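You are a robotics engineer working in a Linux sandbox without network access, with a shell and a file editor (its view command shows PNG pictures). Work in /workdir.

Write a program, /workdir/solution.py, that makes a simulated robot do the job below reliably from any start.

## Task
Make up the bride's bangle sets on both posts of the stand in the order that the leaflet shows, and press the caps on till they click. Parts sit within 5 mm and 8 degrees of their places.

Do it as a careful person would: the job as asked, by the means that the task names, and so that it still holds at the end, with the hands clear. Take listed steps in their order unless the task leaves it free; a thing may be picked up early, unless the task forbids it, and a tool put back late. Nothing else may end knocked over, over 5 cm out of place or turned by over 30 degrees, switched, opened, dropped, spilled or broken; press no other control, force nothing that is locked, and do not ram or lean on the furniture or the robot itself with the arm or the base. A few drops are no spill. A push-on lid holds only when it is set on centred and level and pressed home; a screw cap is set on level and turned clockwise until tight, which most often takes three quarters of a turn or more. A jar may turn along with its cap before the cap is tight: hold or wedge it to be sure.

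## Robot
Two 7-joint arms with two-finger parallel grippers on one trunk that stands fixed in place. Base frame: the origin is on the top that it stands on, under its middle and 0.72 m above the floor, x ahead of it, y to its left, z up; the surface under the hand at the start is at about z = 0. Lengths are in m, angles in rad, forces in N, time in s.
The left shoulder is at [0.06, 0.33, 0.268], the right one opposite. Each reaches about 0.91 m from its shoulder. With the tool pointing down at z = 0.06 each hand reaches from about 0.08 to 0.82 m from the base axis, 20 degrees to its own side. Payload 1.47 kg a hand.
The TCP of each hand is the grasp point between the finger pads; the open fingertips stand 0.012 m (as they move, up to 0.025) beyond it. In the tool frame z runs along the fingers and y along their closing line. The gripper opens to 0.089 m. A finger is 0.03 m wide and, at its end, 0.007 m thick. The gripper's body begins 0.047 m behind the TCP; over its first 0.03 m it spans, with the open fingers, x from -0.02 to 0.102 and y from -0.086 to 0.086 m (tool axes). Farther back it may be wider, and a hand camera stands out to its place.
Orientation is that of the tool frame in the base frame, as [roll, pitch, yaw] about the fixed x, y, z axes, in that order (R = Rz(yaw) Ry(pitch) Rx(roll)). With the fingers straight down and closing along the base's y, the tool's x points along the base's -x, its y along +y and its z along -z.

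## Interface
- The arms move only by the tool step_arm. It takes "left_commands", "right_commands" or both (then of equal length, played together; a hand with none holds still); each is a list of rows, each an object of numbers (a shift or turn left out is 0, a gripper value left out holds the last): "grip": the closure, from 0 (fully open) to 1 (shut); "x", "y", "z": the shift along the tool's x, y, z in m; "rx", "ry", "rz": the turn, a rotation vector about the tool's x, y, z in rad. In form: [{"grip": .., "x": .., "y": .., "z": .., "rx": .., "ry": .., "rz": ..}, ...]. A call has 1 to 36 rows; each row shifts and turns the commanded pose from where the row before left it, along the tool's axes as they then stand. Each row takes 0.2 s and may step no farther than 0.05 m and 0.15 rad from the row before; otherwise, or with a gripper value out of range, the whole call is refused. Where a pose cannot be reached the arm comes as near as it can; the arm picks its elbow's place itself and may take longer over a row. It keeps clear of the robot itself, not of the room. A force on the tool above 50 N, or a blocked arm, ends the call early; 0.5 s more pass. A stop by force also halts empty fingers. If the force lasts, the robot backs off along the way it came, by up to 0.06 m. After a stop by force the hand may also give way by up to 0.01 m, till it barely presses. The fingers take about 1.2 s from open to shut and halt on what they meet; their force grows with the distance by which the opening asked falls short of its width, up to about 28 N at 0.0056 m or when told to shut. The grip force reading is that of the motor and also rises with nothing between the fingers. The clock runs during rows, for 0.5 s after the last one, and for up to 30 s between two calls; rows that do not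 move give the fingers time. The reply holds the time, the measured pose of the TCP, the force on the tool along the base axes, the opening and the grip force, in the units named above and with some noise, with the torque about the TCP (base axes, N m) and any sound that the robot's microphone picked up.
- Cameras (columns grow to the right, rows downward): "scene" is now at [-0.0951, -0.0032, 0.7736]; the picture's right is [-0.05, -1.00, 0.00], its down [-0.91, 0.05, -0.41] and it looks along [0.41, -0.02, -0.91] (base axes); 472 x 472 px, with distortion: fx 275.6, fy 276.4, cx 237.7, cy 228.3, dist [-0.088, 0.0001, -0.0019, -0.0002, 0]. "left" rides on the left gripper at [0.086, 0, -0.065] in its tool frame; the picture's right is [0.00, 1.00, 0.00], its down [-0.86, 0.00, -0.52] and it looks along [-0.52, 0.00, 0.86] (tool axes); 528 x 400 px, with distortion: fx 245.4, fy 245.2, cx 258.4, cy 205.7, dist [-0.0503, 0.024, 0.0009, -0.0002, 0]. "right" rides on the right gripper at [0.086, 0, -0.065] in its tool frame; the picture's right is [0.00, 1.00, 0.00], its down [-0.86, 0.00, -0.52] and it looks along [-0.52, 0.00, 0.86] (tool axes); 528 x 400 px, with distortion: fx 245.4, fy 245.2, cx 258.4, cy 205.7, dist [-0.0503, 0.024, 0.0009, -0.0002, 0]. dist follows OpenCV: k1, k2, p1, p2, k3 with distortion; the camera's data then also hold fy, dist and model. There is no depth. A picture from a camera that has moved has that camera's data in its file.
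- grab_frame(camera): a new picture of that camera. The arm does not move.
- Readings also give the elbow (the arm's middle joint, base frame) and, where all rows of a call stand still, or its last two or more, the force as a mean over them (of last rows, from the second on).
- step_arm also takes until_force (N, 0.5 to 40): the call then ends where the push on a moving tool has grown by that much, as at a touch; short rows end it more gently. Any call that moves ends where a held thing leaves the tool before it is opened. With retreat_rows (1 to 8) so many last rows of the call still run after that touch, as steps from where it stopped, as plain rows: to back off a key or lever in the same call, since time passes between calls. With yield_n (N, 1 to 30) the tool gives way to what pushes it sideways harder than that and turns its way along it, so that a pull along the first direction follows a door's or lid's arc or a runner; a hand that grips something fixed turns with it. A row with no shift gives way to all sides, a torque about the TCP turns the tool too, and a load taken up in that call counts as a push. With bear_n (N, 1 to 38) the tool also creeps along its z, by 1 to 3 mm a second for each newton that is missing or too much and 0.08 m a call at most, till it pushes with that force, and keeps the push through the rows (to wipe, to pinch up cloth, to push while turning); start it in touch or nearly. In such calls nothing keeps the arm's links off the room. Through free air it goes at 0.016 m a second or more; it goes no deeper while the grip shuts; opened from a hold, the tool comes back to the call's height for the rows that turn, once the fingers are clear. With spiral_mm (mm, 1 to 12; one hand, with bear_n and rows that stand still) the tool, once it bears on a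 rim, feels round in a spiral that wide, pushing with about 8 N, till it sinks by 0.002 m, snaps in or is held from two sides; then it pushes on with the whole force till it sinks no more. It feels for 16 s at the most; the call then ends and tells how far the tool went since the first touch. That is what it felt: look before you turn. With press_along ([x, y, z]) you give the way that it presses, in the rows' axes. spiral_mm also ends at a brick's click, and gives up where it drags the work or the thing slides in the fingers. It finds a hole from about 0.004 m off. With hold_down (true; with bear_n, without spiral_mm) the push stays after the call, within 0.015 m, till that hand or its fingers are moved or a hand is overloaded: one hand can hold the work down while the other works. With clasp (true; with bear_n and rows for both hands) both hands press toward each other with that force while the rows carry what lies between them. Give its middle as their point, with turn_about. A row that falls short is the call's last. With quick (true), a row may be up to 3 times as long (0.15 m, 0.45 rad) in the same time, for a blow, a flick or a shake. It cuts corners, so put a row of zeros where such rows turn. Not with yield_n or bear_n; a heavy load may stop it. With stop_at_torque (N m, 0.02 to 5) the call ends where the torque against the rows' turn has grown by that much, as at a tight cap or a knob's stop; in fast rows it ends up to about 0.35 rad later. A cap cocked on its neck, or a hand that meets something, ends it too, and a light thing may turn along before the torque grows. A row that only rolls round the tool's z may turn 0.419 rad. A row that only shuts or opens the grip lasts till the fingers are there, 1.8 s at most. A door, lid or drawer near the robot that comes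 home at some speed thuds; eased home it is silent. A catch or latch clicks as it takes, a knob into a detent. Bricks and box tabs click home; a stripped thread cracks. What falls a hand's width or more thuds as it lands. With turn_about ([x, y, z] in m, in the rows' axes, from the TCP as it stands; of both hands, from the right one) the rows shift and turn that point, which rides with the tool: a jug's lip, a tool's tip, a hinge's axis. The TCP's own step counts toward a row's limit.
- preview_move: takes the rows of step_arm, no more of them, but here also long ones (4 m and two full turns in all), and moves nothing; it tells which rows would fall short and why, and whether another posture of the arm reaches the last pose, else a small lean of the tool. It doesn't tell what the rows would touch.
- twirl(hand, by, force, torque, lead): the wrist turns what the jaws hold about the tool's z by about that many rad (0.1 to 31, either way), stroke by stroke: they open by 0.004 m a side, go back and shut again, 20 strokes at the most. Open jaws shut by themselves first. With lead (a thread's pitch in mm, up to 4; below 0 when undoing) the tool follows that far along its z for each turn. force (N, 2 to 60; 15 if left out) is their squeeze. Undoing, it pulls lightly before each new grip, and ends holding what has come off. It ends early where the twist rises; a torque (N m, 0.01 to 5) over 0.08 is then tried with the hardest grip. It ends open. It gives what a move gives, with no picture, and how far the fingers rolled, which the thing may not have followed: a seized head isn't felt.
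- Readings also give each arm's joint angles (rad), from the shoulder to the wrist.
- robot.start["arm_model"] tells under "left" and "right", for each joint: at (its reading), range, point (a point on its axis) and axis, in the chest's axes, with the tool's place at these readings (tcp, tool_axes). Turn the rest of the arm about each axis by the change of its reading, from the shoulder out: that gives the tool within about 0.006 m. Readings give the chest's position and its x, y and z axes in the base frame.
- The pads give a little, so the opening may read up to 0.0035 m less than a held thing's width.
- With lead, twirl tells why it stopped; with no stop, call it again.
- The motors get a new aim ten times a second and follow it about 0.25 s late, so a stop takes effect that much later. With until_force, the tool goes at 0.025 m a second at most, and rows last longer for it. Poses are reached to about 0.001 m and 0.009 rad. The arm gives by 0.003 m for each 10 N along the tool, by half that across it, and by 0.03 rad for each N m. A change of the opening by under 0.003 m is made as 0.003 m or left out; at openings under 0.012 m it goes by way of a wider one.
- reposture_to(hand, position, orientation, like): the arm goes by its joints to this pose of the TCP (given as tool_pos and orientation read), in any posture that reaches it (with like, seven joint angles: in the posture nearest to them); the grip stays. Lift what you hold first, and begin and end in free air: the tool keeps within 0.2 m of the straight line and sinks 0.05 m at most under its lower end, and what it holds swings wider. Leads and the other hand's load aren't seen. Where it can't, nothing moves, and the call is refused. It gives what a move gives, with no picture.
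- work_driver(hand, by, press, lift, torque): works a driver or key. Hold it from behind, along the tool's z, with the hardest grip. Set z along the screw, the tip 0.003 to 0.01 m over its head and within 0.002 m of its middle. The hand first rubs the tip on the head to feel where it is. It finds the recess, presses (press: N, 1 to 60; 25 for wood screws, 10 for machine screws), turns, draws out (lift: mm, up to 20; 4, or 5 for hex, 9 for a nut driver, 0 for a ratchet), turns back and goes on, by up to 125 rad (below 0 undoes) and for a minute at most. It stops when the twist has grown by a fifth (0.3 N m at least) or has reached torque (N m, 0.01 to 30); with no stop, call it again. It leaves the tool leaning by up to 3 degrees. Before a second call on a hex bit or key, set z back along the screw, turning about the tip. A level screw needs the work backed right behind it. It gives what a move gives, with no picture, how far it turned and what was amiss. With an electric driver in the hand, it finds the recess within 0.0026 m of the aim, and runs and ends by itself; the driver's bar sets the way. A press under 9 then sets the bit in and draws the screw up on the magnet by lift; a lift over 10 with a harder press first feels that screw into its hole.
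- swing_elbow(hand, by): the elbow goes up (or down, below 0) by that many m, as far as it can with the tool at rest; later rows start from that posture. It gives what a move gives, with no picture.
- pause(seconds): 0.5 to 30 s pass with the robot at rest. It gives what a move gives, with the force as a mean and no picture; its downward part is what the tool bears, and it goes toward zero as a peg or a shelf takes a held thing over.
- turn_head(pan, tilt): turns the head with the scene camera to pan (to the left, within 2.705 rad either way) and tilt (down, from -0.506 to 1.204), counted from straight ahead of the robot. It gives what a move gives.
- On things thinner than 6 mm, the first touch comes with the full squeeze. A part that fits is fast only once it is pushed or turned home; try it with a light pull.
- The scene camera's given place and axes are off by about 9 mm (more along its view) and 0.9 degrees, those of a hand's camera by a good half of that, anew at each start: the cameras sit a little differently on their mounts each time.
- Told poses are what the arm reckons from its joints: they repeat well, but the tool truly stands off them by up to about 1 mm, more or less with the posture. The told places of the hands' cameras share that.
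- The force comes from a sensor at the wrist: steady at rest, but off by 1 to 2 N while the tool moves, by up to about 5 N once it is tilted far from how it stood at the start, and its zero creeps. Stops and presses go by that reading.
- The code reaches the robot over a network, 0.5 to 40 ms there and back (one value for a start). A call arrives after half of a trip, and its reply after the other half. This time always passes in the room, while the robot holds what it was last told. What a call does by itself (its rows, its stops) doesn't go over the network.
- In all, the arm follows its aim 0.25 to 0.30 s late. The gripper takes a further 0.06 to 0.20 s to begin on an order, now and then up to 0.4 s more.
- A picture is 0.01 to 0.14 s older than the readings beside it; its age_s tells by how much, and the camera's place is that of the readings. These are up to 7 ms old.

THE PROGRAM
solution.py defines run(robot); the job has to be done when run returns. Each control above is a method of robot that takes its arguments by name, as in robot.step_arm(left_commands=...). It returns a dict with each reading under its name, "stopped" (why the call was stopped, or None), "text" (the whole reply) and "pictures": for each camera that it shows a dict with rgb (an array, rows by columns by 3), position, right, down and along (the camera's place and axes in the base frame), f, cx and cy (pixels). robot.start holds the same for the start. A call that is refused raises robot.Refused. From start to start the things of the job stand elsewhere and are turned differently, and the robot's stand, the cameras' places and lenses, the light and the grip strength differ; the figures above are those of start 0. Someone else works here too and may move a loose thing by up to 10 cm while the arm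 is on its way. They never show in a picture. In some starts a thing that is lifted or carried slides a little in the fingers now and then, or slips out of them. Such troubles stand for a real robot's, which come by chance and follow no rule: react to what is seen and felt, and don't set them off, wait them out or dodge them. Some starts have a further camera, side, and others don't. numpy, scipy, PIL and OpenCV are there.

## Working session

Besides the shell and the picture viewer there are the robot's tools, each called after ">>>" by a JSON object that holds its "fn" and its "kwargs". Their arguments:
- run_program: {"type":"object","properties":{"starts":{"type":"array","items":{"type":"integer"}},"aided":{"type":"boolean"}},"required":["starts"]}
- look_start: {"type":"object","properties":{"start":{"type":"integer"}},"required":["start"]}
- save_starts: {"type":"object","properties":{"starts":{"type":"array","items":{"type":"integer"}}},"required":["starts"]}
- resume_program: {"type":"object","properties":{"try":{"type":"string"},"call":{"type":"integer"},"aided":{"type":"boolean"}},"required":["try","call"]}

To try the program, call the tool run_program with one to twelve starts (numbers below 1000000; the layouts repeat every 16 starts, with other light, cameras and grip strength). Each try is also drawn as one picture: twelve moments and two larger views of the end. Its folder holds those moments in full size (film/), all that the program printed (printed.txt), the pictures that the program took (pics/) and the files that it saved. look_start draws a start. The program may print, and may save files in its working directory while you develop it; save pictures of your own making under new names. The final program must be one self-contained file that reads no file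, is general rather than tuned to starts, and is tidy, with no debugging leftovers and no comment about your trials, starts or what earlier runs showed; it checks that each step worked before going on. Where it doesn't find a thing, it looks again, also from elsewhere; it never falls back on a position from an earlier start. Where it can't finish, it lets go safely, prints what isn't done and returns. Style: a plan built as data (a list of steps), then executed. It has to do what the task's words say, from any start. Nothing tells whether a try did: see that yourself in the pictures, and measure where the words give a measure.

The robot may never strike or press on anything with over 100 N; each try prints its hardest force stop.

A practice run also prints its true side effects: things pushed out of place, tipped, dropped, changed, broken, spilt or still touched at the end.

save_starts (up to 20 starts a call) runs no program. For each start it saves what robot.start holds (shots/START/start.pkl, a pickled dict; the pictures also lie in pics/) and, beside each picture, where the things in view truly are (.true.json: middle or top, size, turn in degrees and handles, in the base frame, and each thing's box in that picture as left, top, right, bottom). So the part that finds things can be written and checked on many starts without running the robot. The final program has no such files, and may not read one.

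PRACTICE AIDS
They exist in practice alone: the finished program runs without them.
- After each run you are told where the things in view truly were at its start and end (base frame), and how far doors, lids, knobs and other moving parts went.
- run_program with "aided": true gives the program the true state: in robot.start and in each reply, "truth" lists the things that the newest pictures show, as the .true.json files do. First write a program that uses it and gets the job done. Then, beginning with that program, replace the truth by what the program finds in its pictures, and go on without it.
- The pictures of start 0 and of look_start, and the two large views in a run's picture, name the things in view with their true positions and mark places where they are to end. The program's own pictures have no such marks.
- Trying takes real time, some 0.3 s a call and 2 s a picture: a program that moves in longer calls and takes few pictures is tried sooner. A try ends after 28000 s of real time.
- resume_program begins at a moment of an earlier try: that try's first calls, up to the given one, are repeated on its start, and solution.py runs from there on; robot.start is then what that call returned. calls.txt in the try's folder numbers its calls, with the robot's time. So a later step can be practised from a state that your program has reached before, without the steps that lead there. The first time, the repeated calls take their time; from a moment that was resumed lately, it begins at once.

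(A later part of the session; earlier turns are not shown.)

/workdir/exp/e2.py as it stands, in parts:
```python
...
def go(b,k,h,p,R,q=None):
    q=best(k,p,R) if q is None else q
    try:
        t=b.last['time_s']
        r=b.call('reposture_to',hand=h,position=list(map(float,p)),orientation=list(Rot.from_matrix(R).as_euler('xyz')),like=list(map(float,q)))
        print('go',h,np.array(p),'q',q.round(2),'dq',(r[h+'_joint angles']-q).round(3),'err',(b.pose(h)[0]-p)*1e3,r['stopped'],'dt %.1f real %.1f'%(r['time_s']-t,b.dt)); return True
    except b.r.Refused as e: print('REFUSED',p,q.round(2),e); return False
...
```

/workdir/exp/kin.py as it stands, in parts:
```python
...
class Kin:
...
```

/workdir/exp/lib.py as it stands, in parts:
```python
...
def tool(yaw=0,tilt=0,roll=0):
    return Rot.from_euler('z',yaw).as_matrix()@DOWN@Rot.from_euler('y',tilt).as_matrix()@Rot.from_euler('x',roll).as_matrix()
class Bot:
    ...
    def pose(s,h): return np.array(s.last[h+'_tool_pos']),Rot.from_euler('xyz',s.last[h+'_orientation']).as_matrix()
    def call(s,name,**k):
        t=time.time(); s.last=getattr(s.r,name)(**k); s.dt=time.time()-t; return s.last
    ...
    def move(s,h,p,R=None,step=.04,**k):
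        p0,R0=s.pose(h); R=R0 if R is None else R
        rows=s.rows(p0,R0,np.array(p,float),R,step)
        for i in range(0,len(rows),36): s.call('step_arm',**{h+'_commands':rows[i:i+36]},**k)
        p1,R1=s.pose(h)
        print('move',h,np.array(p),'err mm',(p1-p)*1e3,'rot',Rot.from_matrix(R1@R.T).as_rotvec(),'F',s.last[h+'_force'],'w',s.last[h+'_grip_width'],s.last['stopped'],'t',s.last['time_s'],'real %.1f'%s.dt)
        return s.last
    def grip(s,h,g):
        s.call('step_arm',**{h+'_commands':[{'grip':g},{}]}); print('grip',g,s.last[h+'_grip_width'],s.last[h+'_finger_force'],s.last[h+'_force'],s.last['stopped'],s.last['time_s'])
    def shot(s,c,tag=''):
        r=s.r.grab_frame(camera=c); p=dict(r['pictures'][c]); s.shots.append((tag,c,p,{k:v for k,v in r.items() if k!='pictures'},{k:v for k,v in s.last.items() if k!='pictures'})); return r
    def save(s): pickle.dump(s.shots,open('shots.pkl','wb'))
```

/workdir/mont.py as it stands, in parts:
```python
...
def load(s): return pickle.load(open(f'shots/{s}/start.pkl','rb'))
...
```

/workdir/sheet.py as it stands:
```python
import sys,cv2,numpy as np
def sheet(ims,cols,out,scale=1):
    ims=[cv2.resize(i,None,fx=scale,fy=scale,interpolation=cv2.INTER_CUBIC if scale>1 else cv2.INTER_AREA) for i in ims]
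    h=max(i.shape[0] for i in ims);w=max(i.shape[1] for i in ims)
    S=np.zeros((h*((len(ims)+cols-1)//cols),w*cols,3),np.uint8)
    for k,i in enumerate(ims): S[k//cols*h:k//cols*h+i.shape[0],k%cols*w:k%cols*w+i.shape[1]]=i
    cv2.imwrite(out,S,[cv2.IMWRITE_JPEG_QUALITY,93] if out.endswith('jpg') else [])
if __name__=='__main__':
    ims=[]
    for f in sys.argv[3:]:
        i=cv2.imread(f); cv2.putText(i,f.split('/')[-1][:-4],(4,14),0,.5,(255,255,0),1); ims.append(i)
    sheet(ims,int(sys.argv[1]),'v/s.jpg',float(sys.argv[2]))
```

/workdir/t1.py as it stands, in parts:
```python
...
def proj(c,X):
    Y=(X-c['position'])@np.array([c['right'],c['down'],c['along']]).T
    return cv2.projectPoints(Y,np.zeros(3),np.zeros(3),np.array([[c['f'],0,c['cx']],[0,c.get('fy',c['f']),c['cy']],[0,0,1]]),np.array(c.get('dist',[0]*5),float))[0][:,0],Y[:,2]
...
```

View /workdir/v/s.jpg

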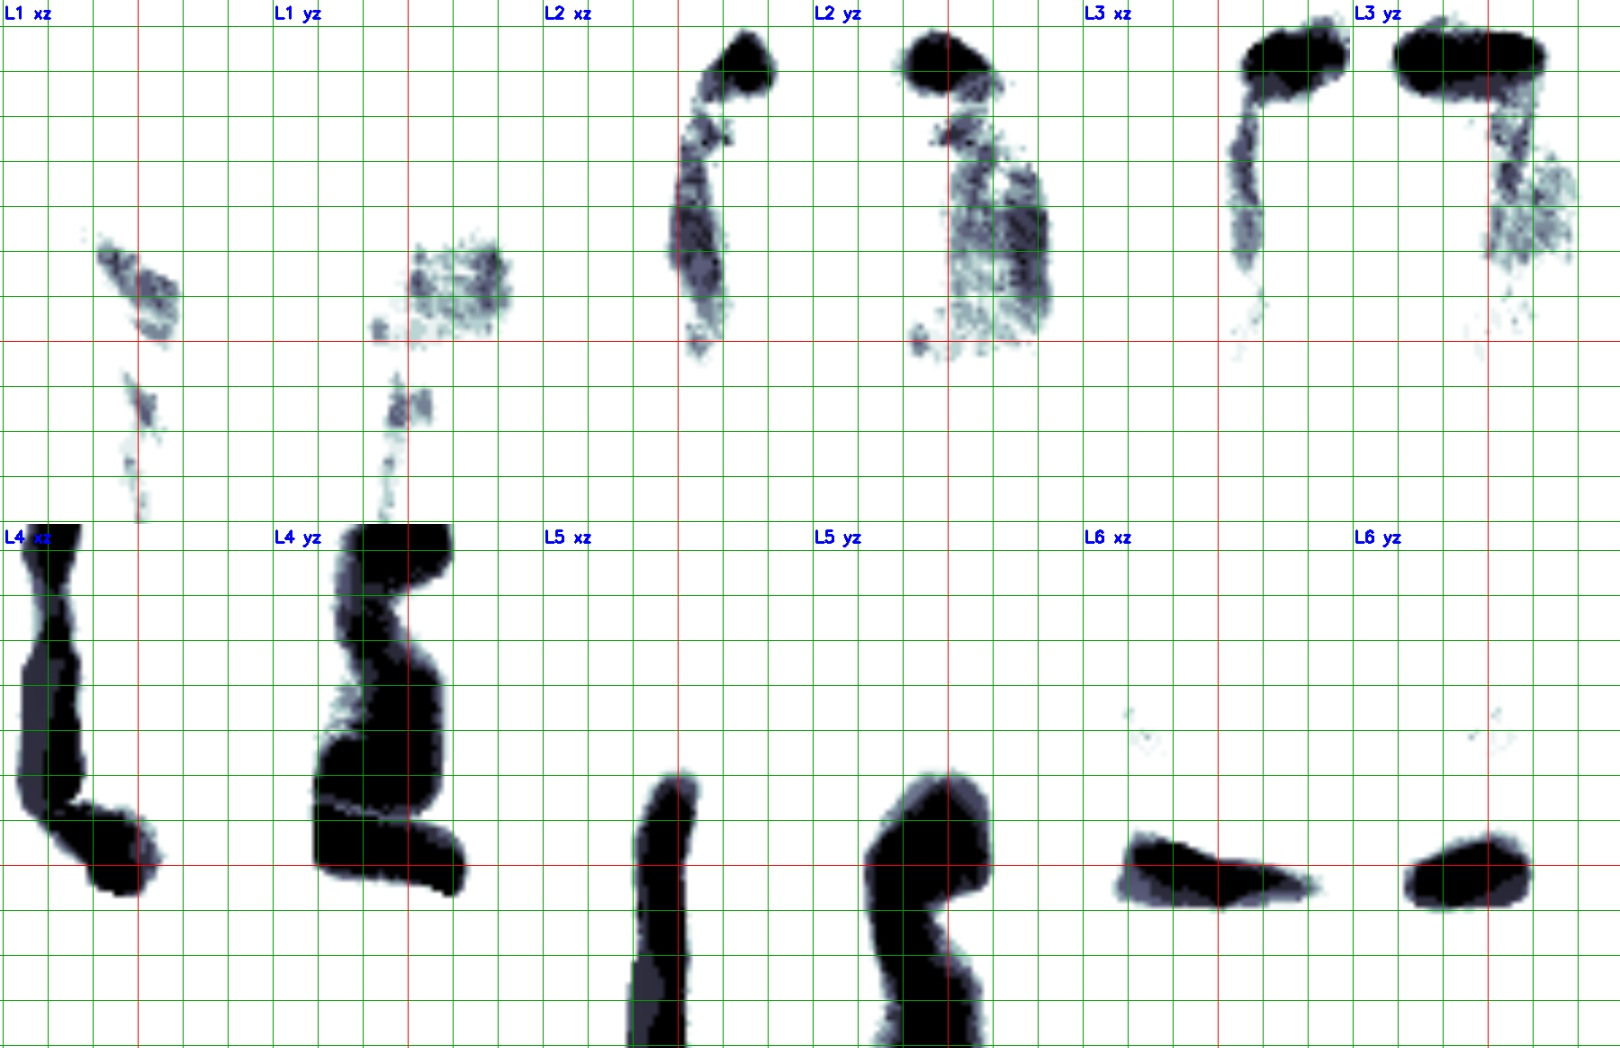

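```bash
cd /workdir; sed -n '1,11p' exp/e2.py > exp/go.py; cat > exp/e3.py <<'E'
def run(robot):
    b=Bot(robot); h='right'; k=Kin(robot.start,h)
    def G(p,yaw=None):
        p=np.array(p,float); az=np.arctan2(*(p-k.S)[1::-1]); R=tool((az+np.pi) if yaw is None else yaw); go(b,k,h,p,R); b.move(h,p,R); return R
    R=G([.345,-.33,.2]); b.move(h,[.345,-.33,.035],R)
    for g in (0,.15,.3,.55,.75,1):
        b.grip(h,g); b.shot(h,'fing')
        b.move(h,[.345,-.33,.0],R,step=.001,until_force=2); print('TOUCH',b.last[h+'_grip_width'],b.pose(h)[0][2])
        b.move(h,[.345,-.33,.03],R)
    b.grip(h,0.05); b.move(h,[.345,-.33,.16],R)
    T=robot.start['truth']
    def near(n,p): return min((np.array(t['centre']) for t in T if t['name']==n),key=lambda c:np.linalg.norm(c[:2]-p))
    c=near('lac bangle',[.42,-.32]); R=G([c[0],c[1],.08]); b.shot(h,'ring'); b.move(h,[c[0],c[1],.024],R); b.shot(h,'ring');b.grip(h,.42); b.shot(h,'held')
    b.move(h,[c[0],c[1],.16],R); b.shot(h,'held')
    P=[.275,-.175]
    R=G([*P,.16],np.pi); b.shot(h,'over'); b.move(h,[*P,.135],R); b.shot(h,'over')
    b.move(h,[*P,.04],R,step=.004,until_force=3); print('DEPTH',b.pose(h)[0]); b.shot(h,'down')
    b.move(h,b.pose(h)[0]+[0,0,.008],R); b.grip(h,.15); print(b.last['text'][-200:]); b.shot(h,'rel'); b.move(h,[*P,.16],R); b.shot(h,'rel')
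    c=near('post cap',[.42,-.44]); R=G([c[0],c[1],.16]); b.grip(h,.45); b.move(h,[c[0],c[1],.08],R); b.shot(h,'cap'); b.move(h,[c[0],c[1],.038],R); b.shot(h,'cap'); b.grip(h,1); b.shot(h,'capheld')
    b.move(h,[c[0],c[1],.17],R); R=G([*P,.17],np.pi); b.shot(h,'capover')
    b.move(h,[*P,.12],R,step=.002,until_force=3); print('CAPTOUCH',b.pose(h)[0]); b.shot(h,'captouch')
    for f in (6,12,20,30,36):
        r=b.call('step_arm',right_commands=[{}]*6,bear_n=f); print(f,b.pose(h)[0],r['right_force'],r['stopped'],{a:v for a,v in r.items() if a not in robot.start})
    b.shot(h,'pressed'); b.grip(h,.4); b.move(h,[*P,.17],R); b.shot(h,'done')
    print([t for t in b.shot('scene')['truth'] if t['centre'][2]>.015 and 'candle' not in t['name']])
    b.save()
E
cat exp/lib.py exp/kin.py exp/go.py exp/e3.py > solution.py
```

```text
(no output)
```

>>> {"fn": "run_program", "kwargs": {"starts": [4], "aided": true}}

```text
start 4: the program ran to its end; ended at 80 s after 75 calls; force stops 0; side effects: none; picture: runs/004_start4/film.png
truly, at the start (base frame, m): kara bangle middle [0.376, 0.196, 0.008], turned -178.0 degrees; kara bangle middle [0.252, -0.367, 0.008], turned -88.0 degrees; lac bangle middle [0.285, -0.506, 0.006], turned 90.0 degrees; lac bangle middle [0.442, -0.169, 0.006], turned 0.0 degrees; lac bangle middle [0.563, -0.35, 0.006], turned 5.0 degrees; lac bangle middle [0.216, 0.132, 0.006], turned 56.0 degrees; pearl bangle middle [0.157, -0.487, 0.006], turned 155.0 degrees; pearl bangle middle [0.412, 0.025, 0.006], turned -2.0 degrees; lac bangle middle [0.411, -0.323, 0.006], turned -43.0 degrees; lac bangle middle [0.344, 0.326, 0.006], turned -38.0 degrees; kara bangle middle [0.083, 0.147, 0.008], turned 27.0 degrees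; kara bangle middle [0.088, -0.138, 0.008], turned -21.0 degrees; post cap middle [0.443, 0.114, 0.013], turned 84.0 degrees; post cap middle [0.418, -0.443, 0.013], turned 174.0 degrees; leaflet middle [0.616, -0.05, 0.133], turned -91.0 degrees; bridal bangle stand middle [0.275, -0.115, 0.057], turned -90.0 degrees
truly, at the end (base frame, m): kara bangle middle [0.376, 0.196, 0.008], turned -178.0 degrees; kara bangle middle [0.252, -0.367, 0.008], turned -88.0 degrees; lac bangle middle [0.285, -0.506, 0.006], turned 90.0 degrees; lac bangle middle [0.442, -0.169, 0.006], turned 0.0 degrees; lac bangle middle [0.563, -0.35, 0.006], turned 5.0 degrees; lac bangle middle [0.216, 0.132, 0.006], turned 56.0 degrees; pearl bangle middle [0.157, -0.487, 0.006], turned 155.0 degrees; pearl bangle middle [0.412, 0.025, 0.006], turned -2.0 degrees; lac bangle middle [0.274, -0.175, 0.026], turned -47.0 degrees; lac bangle middle [0.344, 0.326, 0.006], turned -38.0 degrees; kara bangle middle [0.083, 0.147, 0.008], turned 27.0 degrees; kara bangle middle [0.088, -0.138, 0.008], turned -21.0 degrees; post cap middle [0.443, 0.114, 0.013], turned 84.0 degrees; post cap middle [0.275, -0.174, 0.116], turned -168.0 degrees; bridal bangle stand middle [0.275, -0.116, 0.057], turned -90.0 degrees; leaflet middle [0.616, -0.05, 0.133], turned -91.0 degrees
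07] F [0.4, -0.3, -0.4] w 0.0216 None t 62.9 real 1.7
go right [ 0.275 -0.175  0.17 ] q [ 0.62 -0.68  0.01  2.8   0.01  1.02  0.62] dq [-0.003  0.002 -0.    -0.001  0.005  0.002 -0.006] err [-0.2  0.3 -0.3] None dt 1.8 real 1.9
move right [ 0.275 -0.175  0.17 ] err mm [0.8 0.  0.8] rot [ 0.0004 -0.005   0.    ] F [-0.1, 0.0, -0.3] w 0.0216 None t 65.5 real 1.1
move right [ 0.275 -0.175  0.12 ] err mm [ 0.3 -0.2 31.1] rot [ 0.0004 -0.003   0.    ] F [-0.2, -0.5, 0.5] w 0.0216 stopped in row 12 (right hand): the force on the tool changed by as much as was asked; the commanded pose now lies on the row's line, as far along as the tool got t 68.4 real 2.8
CAPTOUCH [ 0.2753 -0.1752  0.1511]
6 [ 0.2757 -0.1749  0.1511] [-1.8, -2.0, 4.8] None {'left_mean force': [-0.15, -0.17, 0.06], 'right_mean force': [-2.01, -2.09, 5.42], "right joints allow a turn about the tool's z of": [3.316, -4.712]}
12 [ 0.276  -0.1748  0.1513] [-1.8, -2.3, 10.4] None {'left_mean force': [-0.14, -0.17, 0.08], 'right_mean force': [-3.19, -2.43, 10.85], "right joints allow a turn about the tool's z of": [3.316, -4.712]}
20 [ 0.2763 -0.1735  0.1417] [-5.4, -0.8, 15.2] None {'left_mean force': [-0.15, -0.15, 0.06], 'right_mean force': [-3.07, -1.96, 13.35], "right joints allow a turn about the tool's z of": [3.316, -4.538]}
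30 [ 0.2761 -0.1736  0.1392] [-13.6, -4.9, 30.1] None {'left_mean force': [-0.1, -0.13, 0.06], 'right_mean force': [-12.61, -4.22, 27.86], "right joints allow a turn about the tool's z of": [3.316, -4.538], 'heard': 'snap'}
36 [ 0.2764 -0.1735  0.139 ] [-15.4, -6.3, 34.9] None {'left_mean force': [-0.11, -0.11, 0.05], 'right_mean force': [-15.66, -6.44, 35.23], "right joints allow a turn about the tool's z of": [3.316, -4.538]}
grip 0.4 0.0536 0.0 [-0.1, -0.1, 0.1] None 79.5
move right [ 0.275 -0.175  0.17 ] err mm [ -0.1  -1.8 -15.5] rot [-0.0036 -0.005  -0.    ] F [-0.2, 0.2, -0.2] w 0.0536 None t 80.2 real 0.4
[{'name': 'lac bangle', 'centre': [0.274, -0.175, 0.026], 'size': [0.062, 0.062, 0.012], 'yaw': -47.0, 'tilt': 0, 'foot_top_z': [0.02, 0.032]}, {'name': 'post cap', 'centre': [0.275, -0.174, 0.116], 'size': [0.06, 0.06, 0.026], 'yaw': -168.0, 'tilt': 0, 'foot_top_z': [0.103, 0.129]}, {'name': 'bridal bangle stand', 'centre': [0.275, -0.116, 0.057], 'size': [0.22, 0.1, 0.114], 'yaw': -90.0, 'tilt': 0, 'foot_top_z': [0.0, 0.114]}, {'name': 'leaflet', 'centre': [0.616, -0.05, 0.133], 'size': [0.42, 0.193, 0.265], 'yaw': -91.0, 'tilt': 0, 'foot_top_z': [0.0, 0.265]}]
```

```bash
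cd /workdir; grep -v '^move\|^go' runs/004_start4/printed.txt | cut -c1-250 | head -40;  python3 sheet.py 4 .9 $(ls runs/004_start4/pics/*_right.png | tail -16)
```

```text
grip 0 0.0889 0.0 [0.2, -0.2, 0.0] None 6.6
TOUCH 0.0889 0.0126
grip 0.15 0.076 0.0 [0.2, 0.0, 0.2] None 14.0
TOUCH 0.076 0.0172
grip 0.3 0.0619 0.0 [-0.1, 0.0, 0.0] None 19.5
TOUCH 0.0619 0.0211
grip 0.55 0.04 0.1 [0.0, -0.1, -0.3] None 24.5
TOUCH 0.04 0.0242
grip 0.75 0.022 0.1 [-0.1, 0.2, -0.1] None 28.7
TOUCH 0.022 0.0256
grip 1 0.0 23.1 [0.2, -0.2, -0.2] None 32.9
TOUCH 0.0 0.0246
grip 0.05 0.0842 0.1 [0.0, -0.2, -0.1] None 37.7
grip 0.42 0.0601 24.4 [0.0, -0.1, 0.1] None 43.8
DEPTH [ 0.2745 -0.1749  0.1152]
grip 0.15 0.0752 0.1 [-0.2, -0.2, -0.1] None 52.0
]
right joints allow a turn about the tool's z of: [3.316, -4.538]
chest position: [-0.0001, 0.0, 0.268]
chest axes: [[1.0, 0.0, 0.0], [0.0, 1.0, 0.0], [0.0, 0.0, 1.0]]
head pan, tilt: [-0.222, 1.117]
grip 0.45 0.0493 0.0 [-0.3, -0.2, 0.0] None 58.1
grip 1 0.0216 27.8 [0.2, -0.2, 0.2] None 61.6
CAPTOUCH [ 0.2753 -0.1752  0.1511]
6 [ 0.2757 -0.1749  0.1511] [-1.8, -2.0, 4.8] None {'left_mean force': [-0.15, -0.17, 0.06], 'right_mean force': [-2.01, -2.09, 5.42], "right joints allow a turn about the tool's z of": [3.316, -4.712]}
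12 [ 0.276  -0.1748  0.1513] [-1.8, -2.3, 10.4] None {'left_mean force': [-0.14, -0.17, 0.08], 'right_mean force': [-3.19, -2.43, 10.85], "right joints allow a turn about the tool's z of": [3.316, -4.712]}
20 [ 0.2763 -0.1735  0.1417] [-5.4, -0.8, 15.2] None {'left_mean force': [-0.15, -0.15, 0.06], 'right_mean force': [-3.07, -1.96, 13.35], "right joints allow a turn about the tool's z of": [3.316, -4.538]}
30 [ 0.2761 -0.1736  0.1392] [-13.6, -4.9, 30.1] None {'left_mean force': [-0.1, -0.13, 0.06], 'right_mean force': [-12.61, -4.22, 27.86], "right joints allow a turn about the tool's z of": [3.316, -4.538], 'heard': 'snap'}
36 [ 0.2764 -0.1735  0.139 ] [-15.4, -6.3, 34.9] None {'left_mean force': [-0.11, -0.11, 0.05], 'right_mean force': [-15.66, -6.44, 35.23], "right joints allow a turn about the tool's z of": [3.316, -4.538]}
grip 0.4 0.0536 0.0 [-0.1, -0.1, 0.1] None 79.5
[{'name': 'lac bangle', 'centre': [0.274, -0.175, 0.026], 'size': [0.062, 0.062, 0.012], 'yaw': -47.0, 'tilt': 0, 'foot_top_z': [0.02, 0.032]}, {'name': 'post cap', 'centre': [0.275, -0.174, 0.116], 'size': [0.06, 0.06, 0.026], 'yaw': -168.0, 'tilt':
```

View /workdir/v/s.jpg

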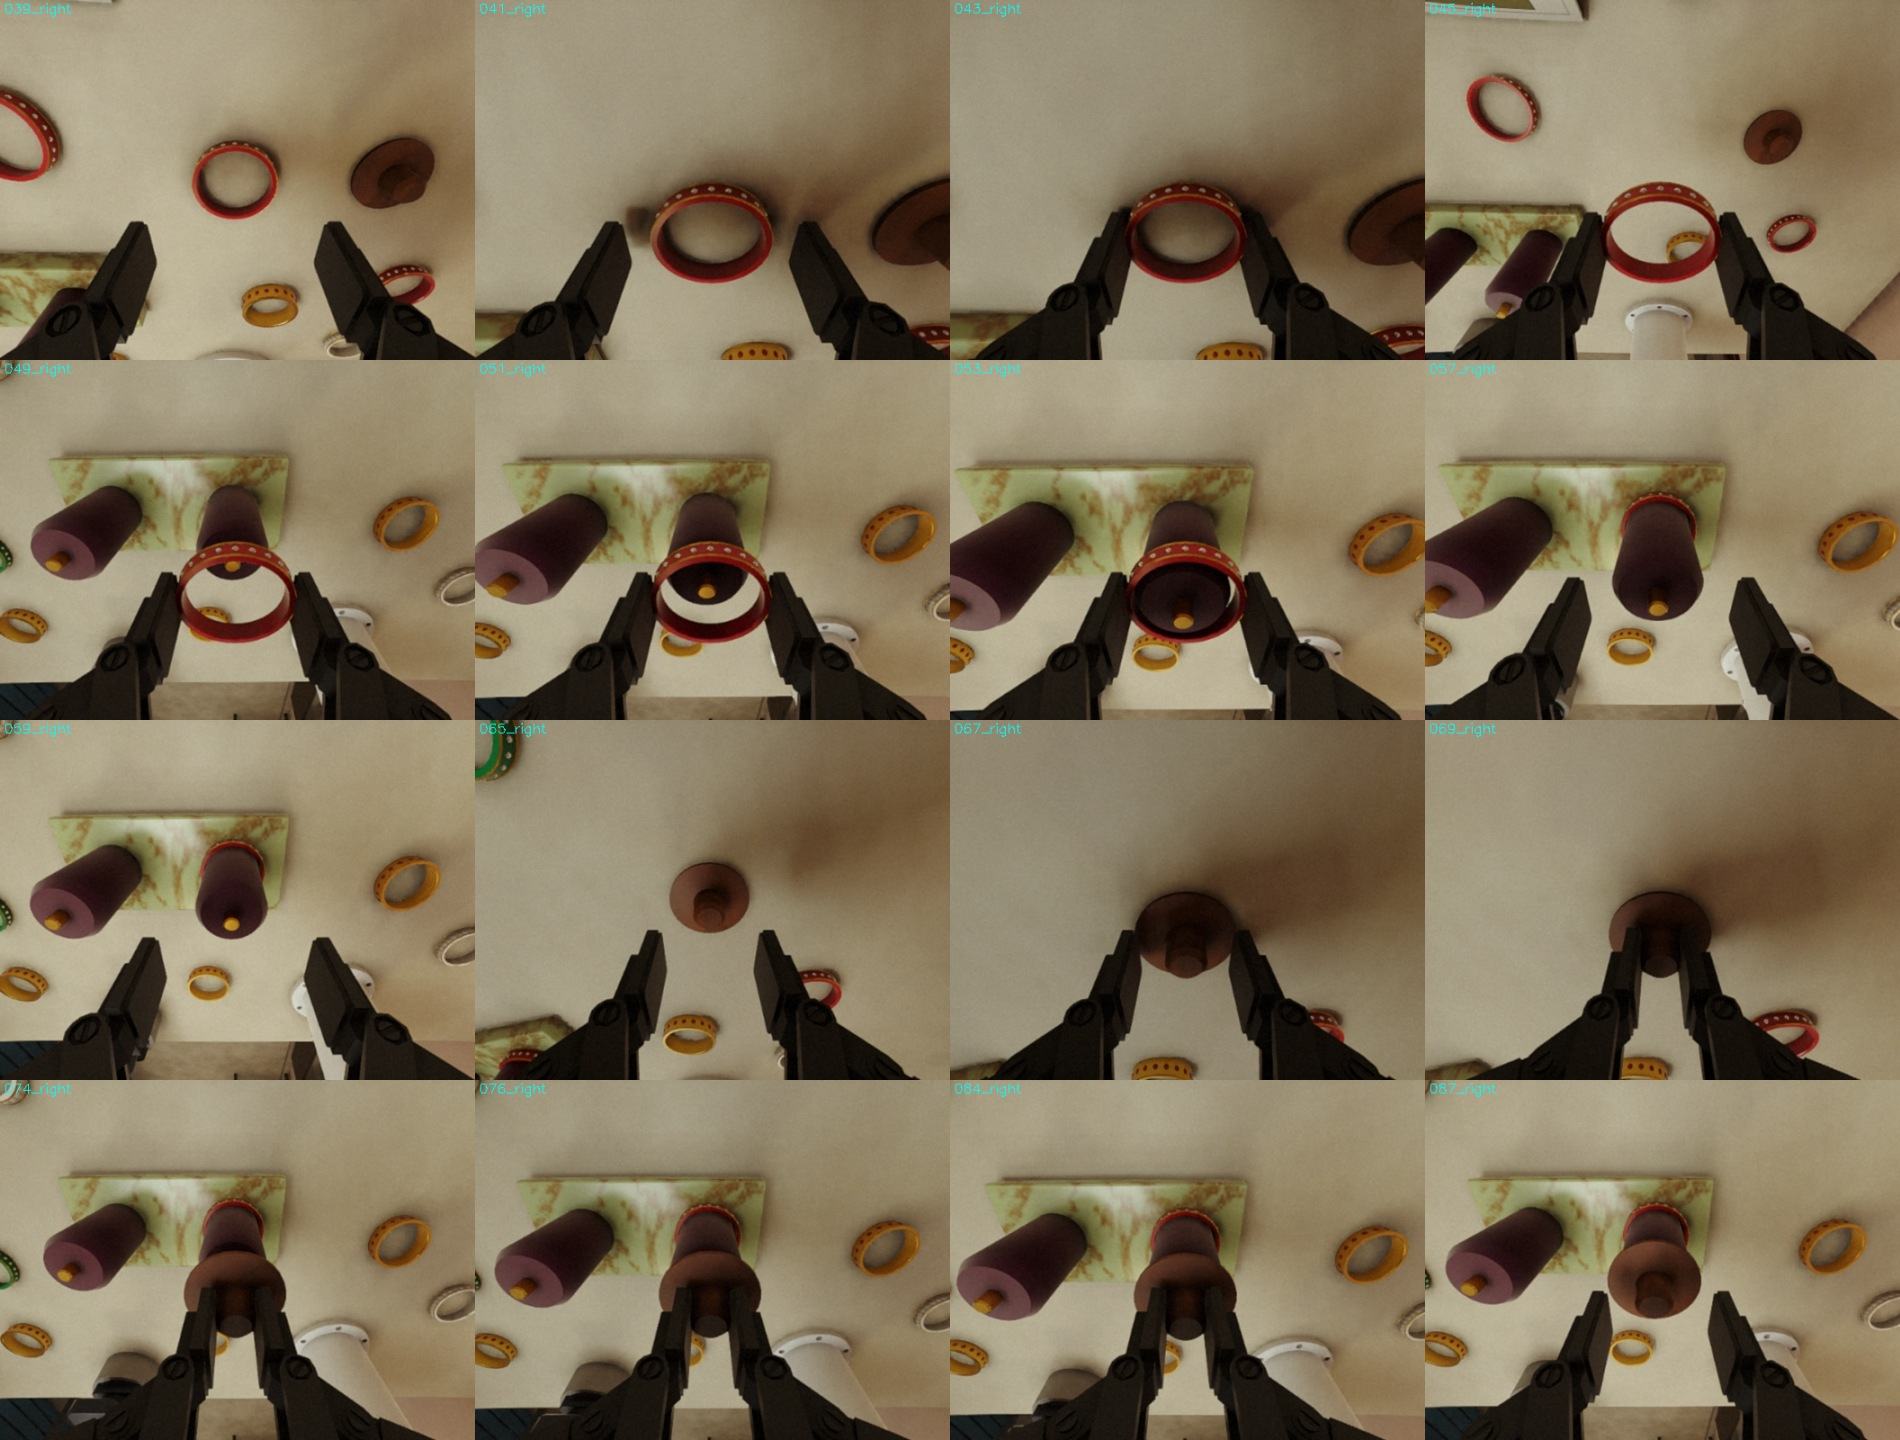

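```bash
cd /workdir; cat > t4.py <<'E'
from t1 import *
S=pickle.load(open('runs/004_start4/shots.pkl','rb'))
S2=pickle.load(open('runs/002_start1/shots.pkl','rb'))
def cr(c,x0,y0,w=150,h=150,g=.6):
    im=(255*(c['rgb'][y0:y0+h,x0:x0+w,::-1]/255.)**g).astype(np.uint8);return cv2.resize(im,(450,450),interpolation=cv2.INTER_CUBIC)
T={s[0]:s[2] for s in S}
ims=[cr(T['down'],190,180),cr(T['done'],190,140),cr(S2[3][2],185,45),cr(S2[5][2],185,140)]
M=[((0,0,.0),(0,0,.05),.052),((-.07,0,.1),(.045,0,.1),.028),((-.015,0,.1),(-.16,0,.66),.02),((-.16,0,.66),(-.16,0,.82),.02)]
for c,box in((pickle.load(open('shots/14/start.pkl','rb'))['pictures']['scene'],(200,50,220)),(pickle.load(open('shots/1/start.pkl','rb'))['pictures']['scene'],(190,250,110)),(S2[5][2],(378,150,150)),(pickle.load(open('shots/15/start.pkl','rb'))['pictures']['scene'],(150,300,110))):
    z=450/box[2];im=cr(c,*box,box[2])
    def pl(X,col): cv2.polylines(im,[((proj(c,np.array(X,float))[0]+.5-box[:2])*z).astype(int)],False,col,1)
    a=np.linspace(0,6.3,40)
    for zz in(0,.045): pl(np.c_[.052*np.cos(a),.052*np.sin(a),a*0+zz],(255,0,0))
    for zz in(.07,.12): pl([(.07,.025,zz),(.07,-.025,zz),(-.08,-.025,zz),(-.08,.025,zz),(.07,.025,zz)],(0,0,255))
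    pl(np.linspace((-.015,0,.1),(-.16,0,.66),20)[:20 if box[2]>200 else 6],(0,255,0))
    ims.append(im)
sheet(ims,4,'v/s.jpg')
E
python3 t4.py
```

```text
(no output)
```

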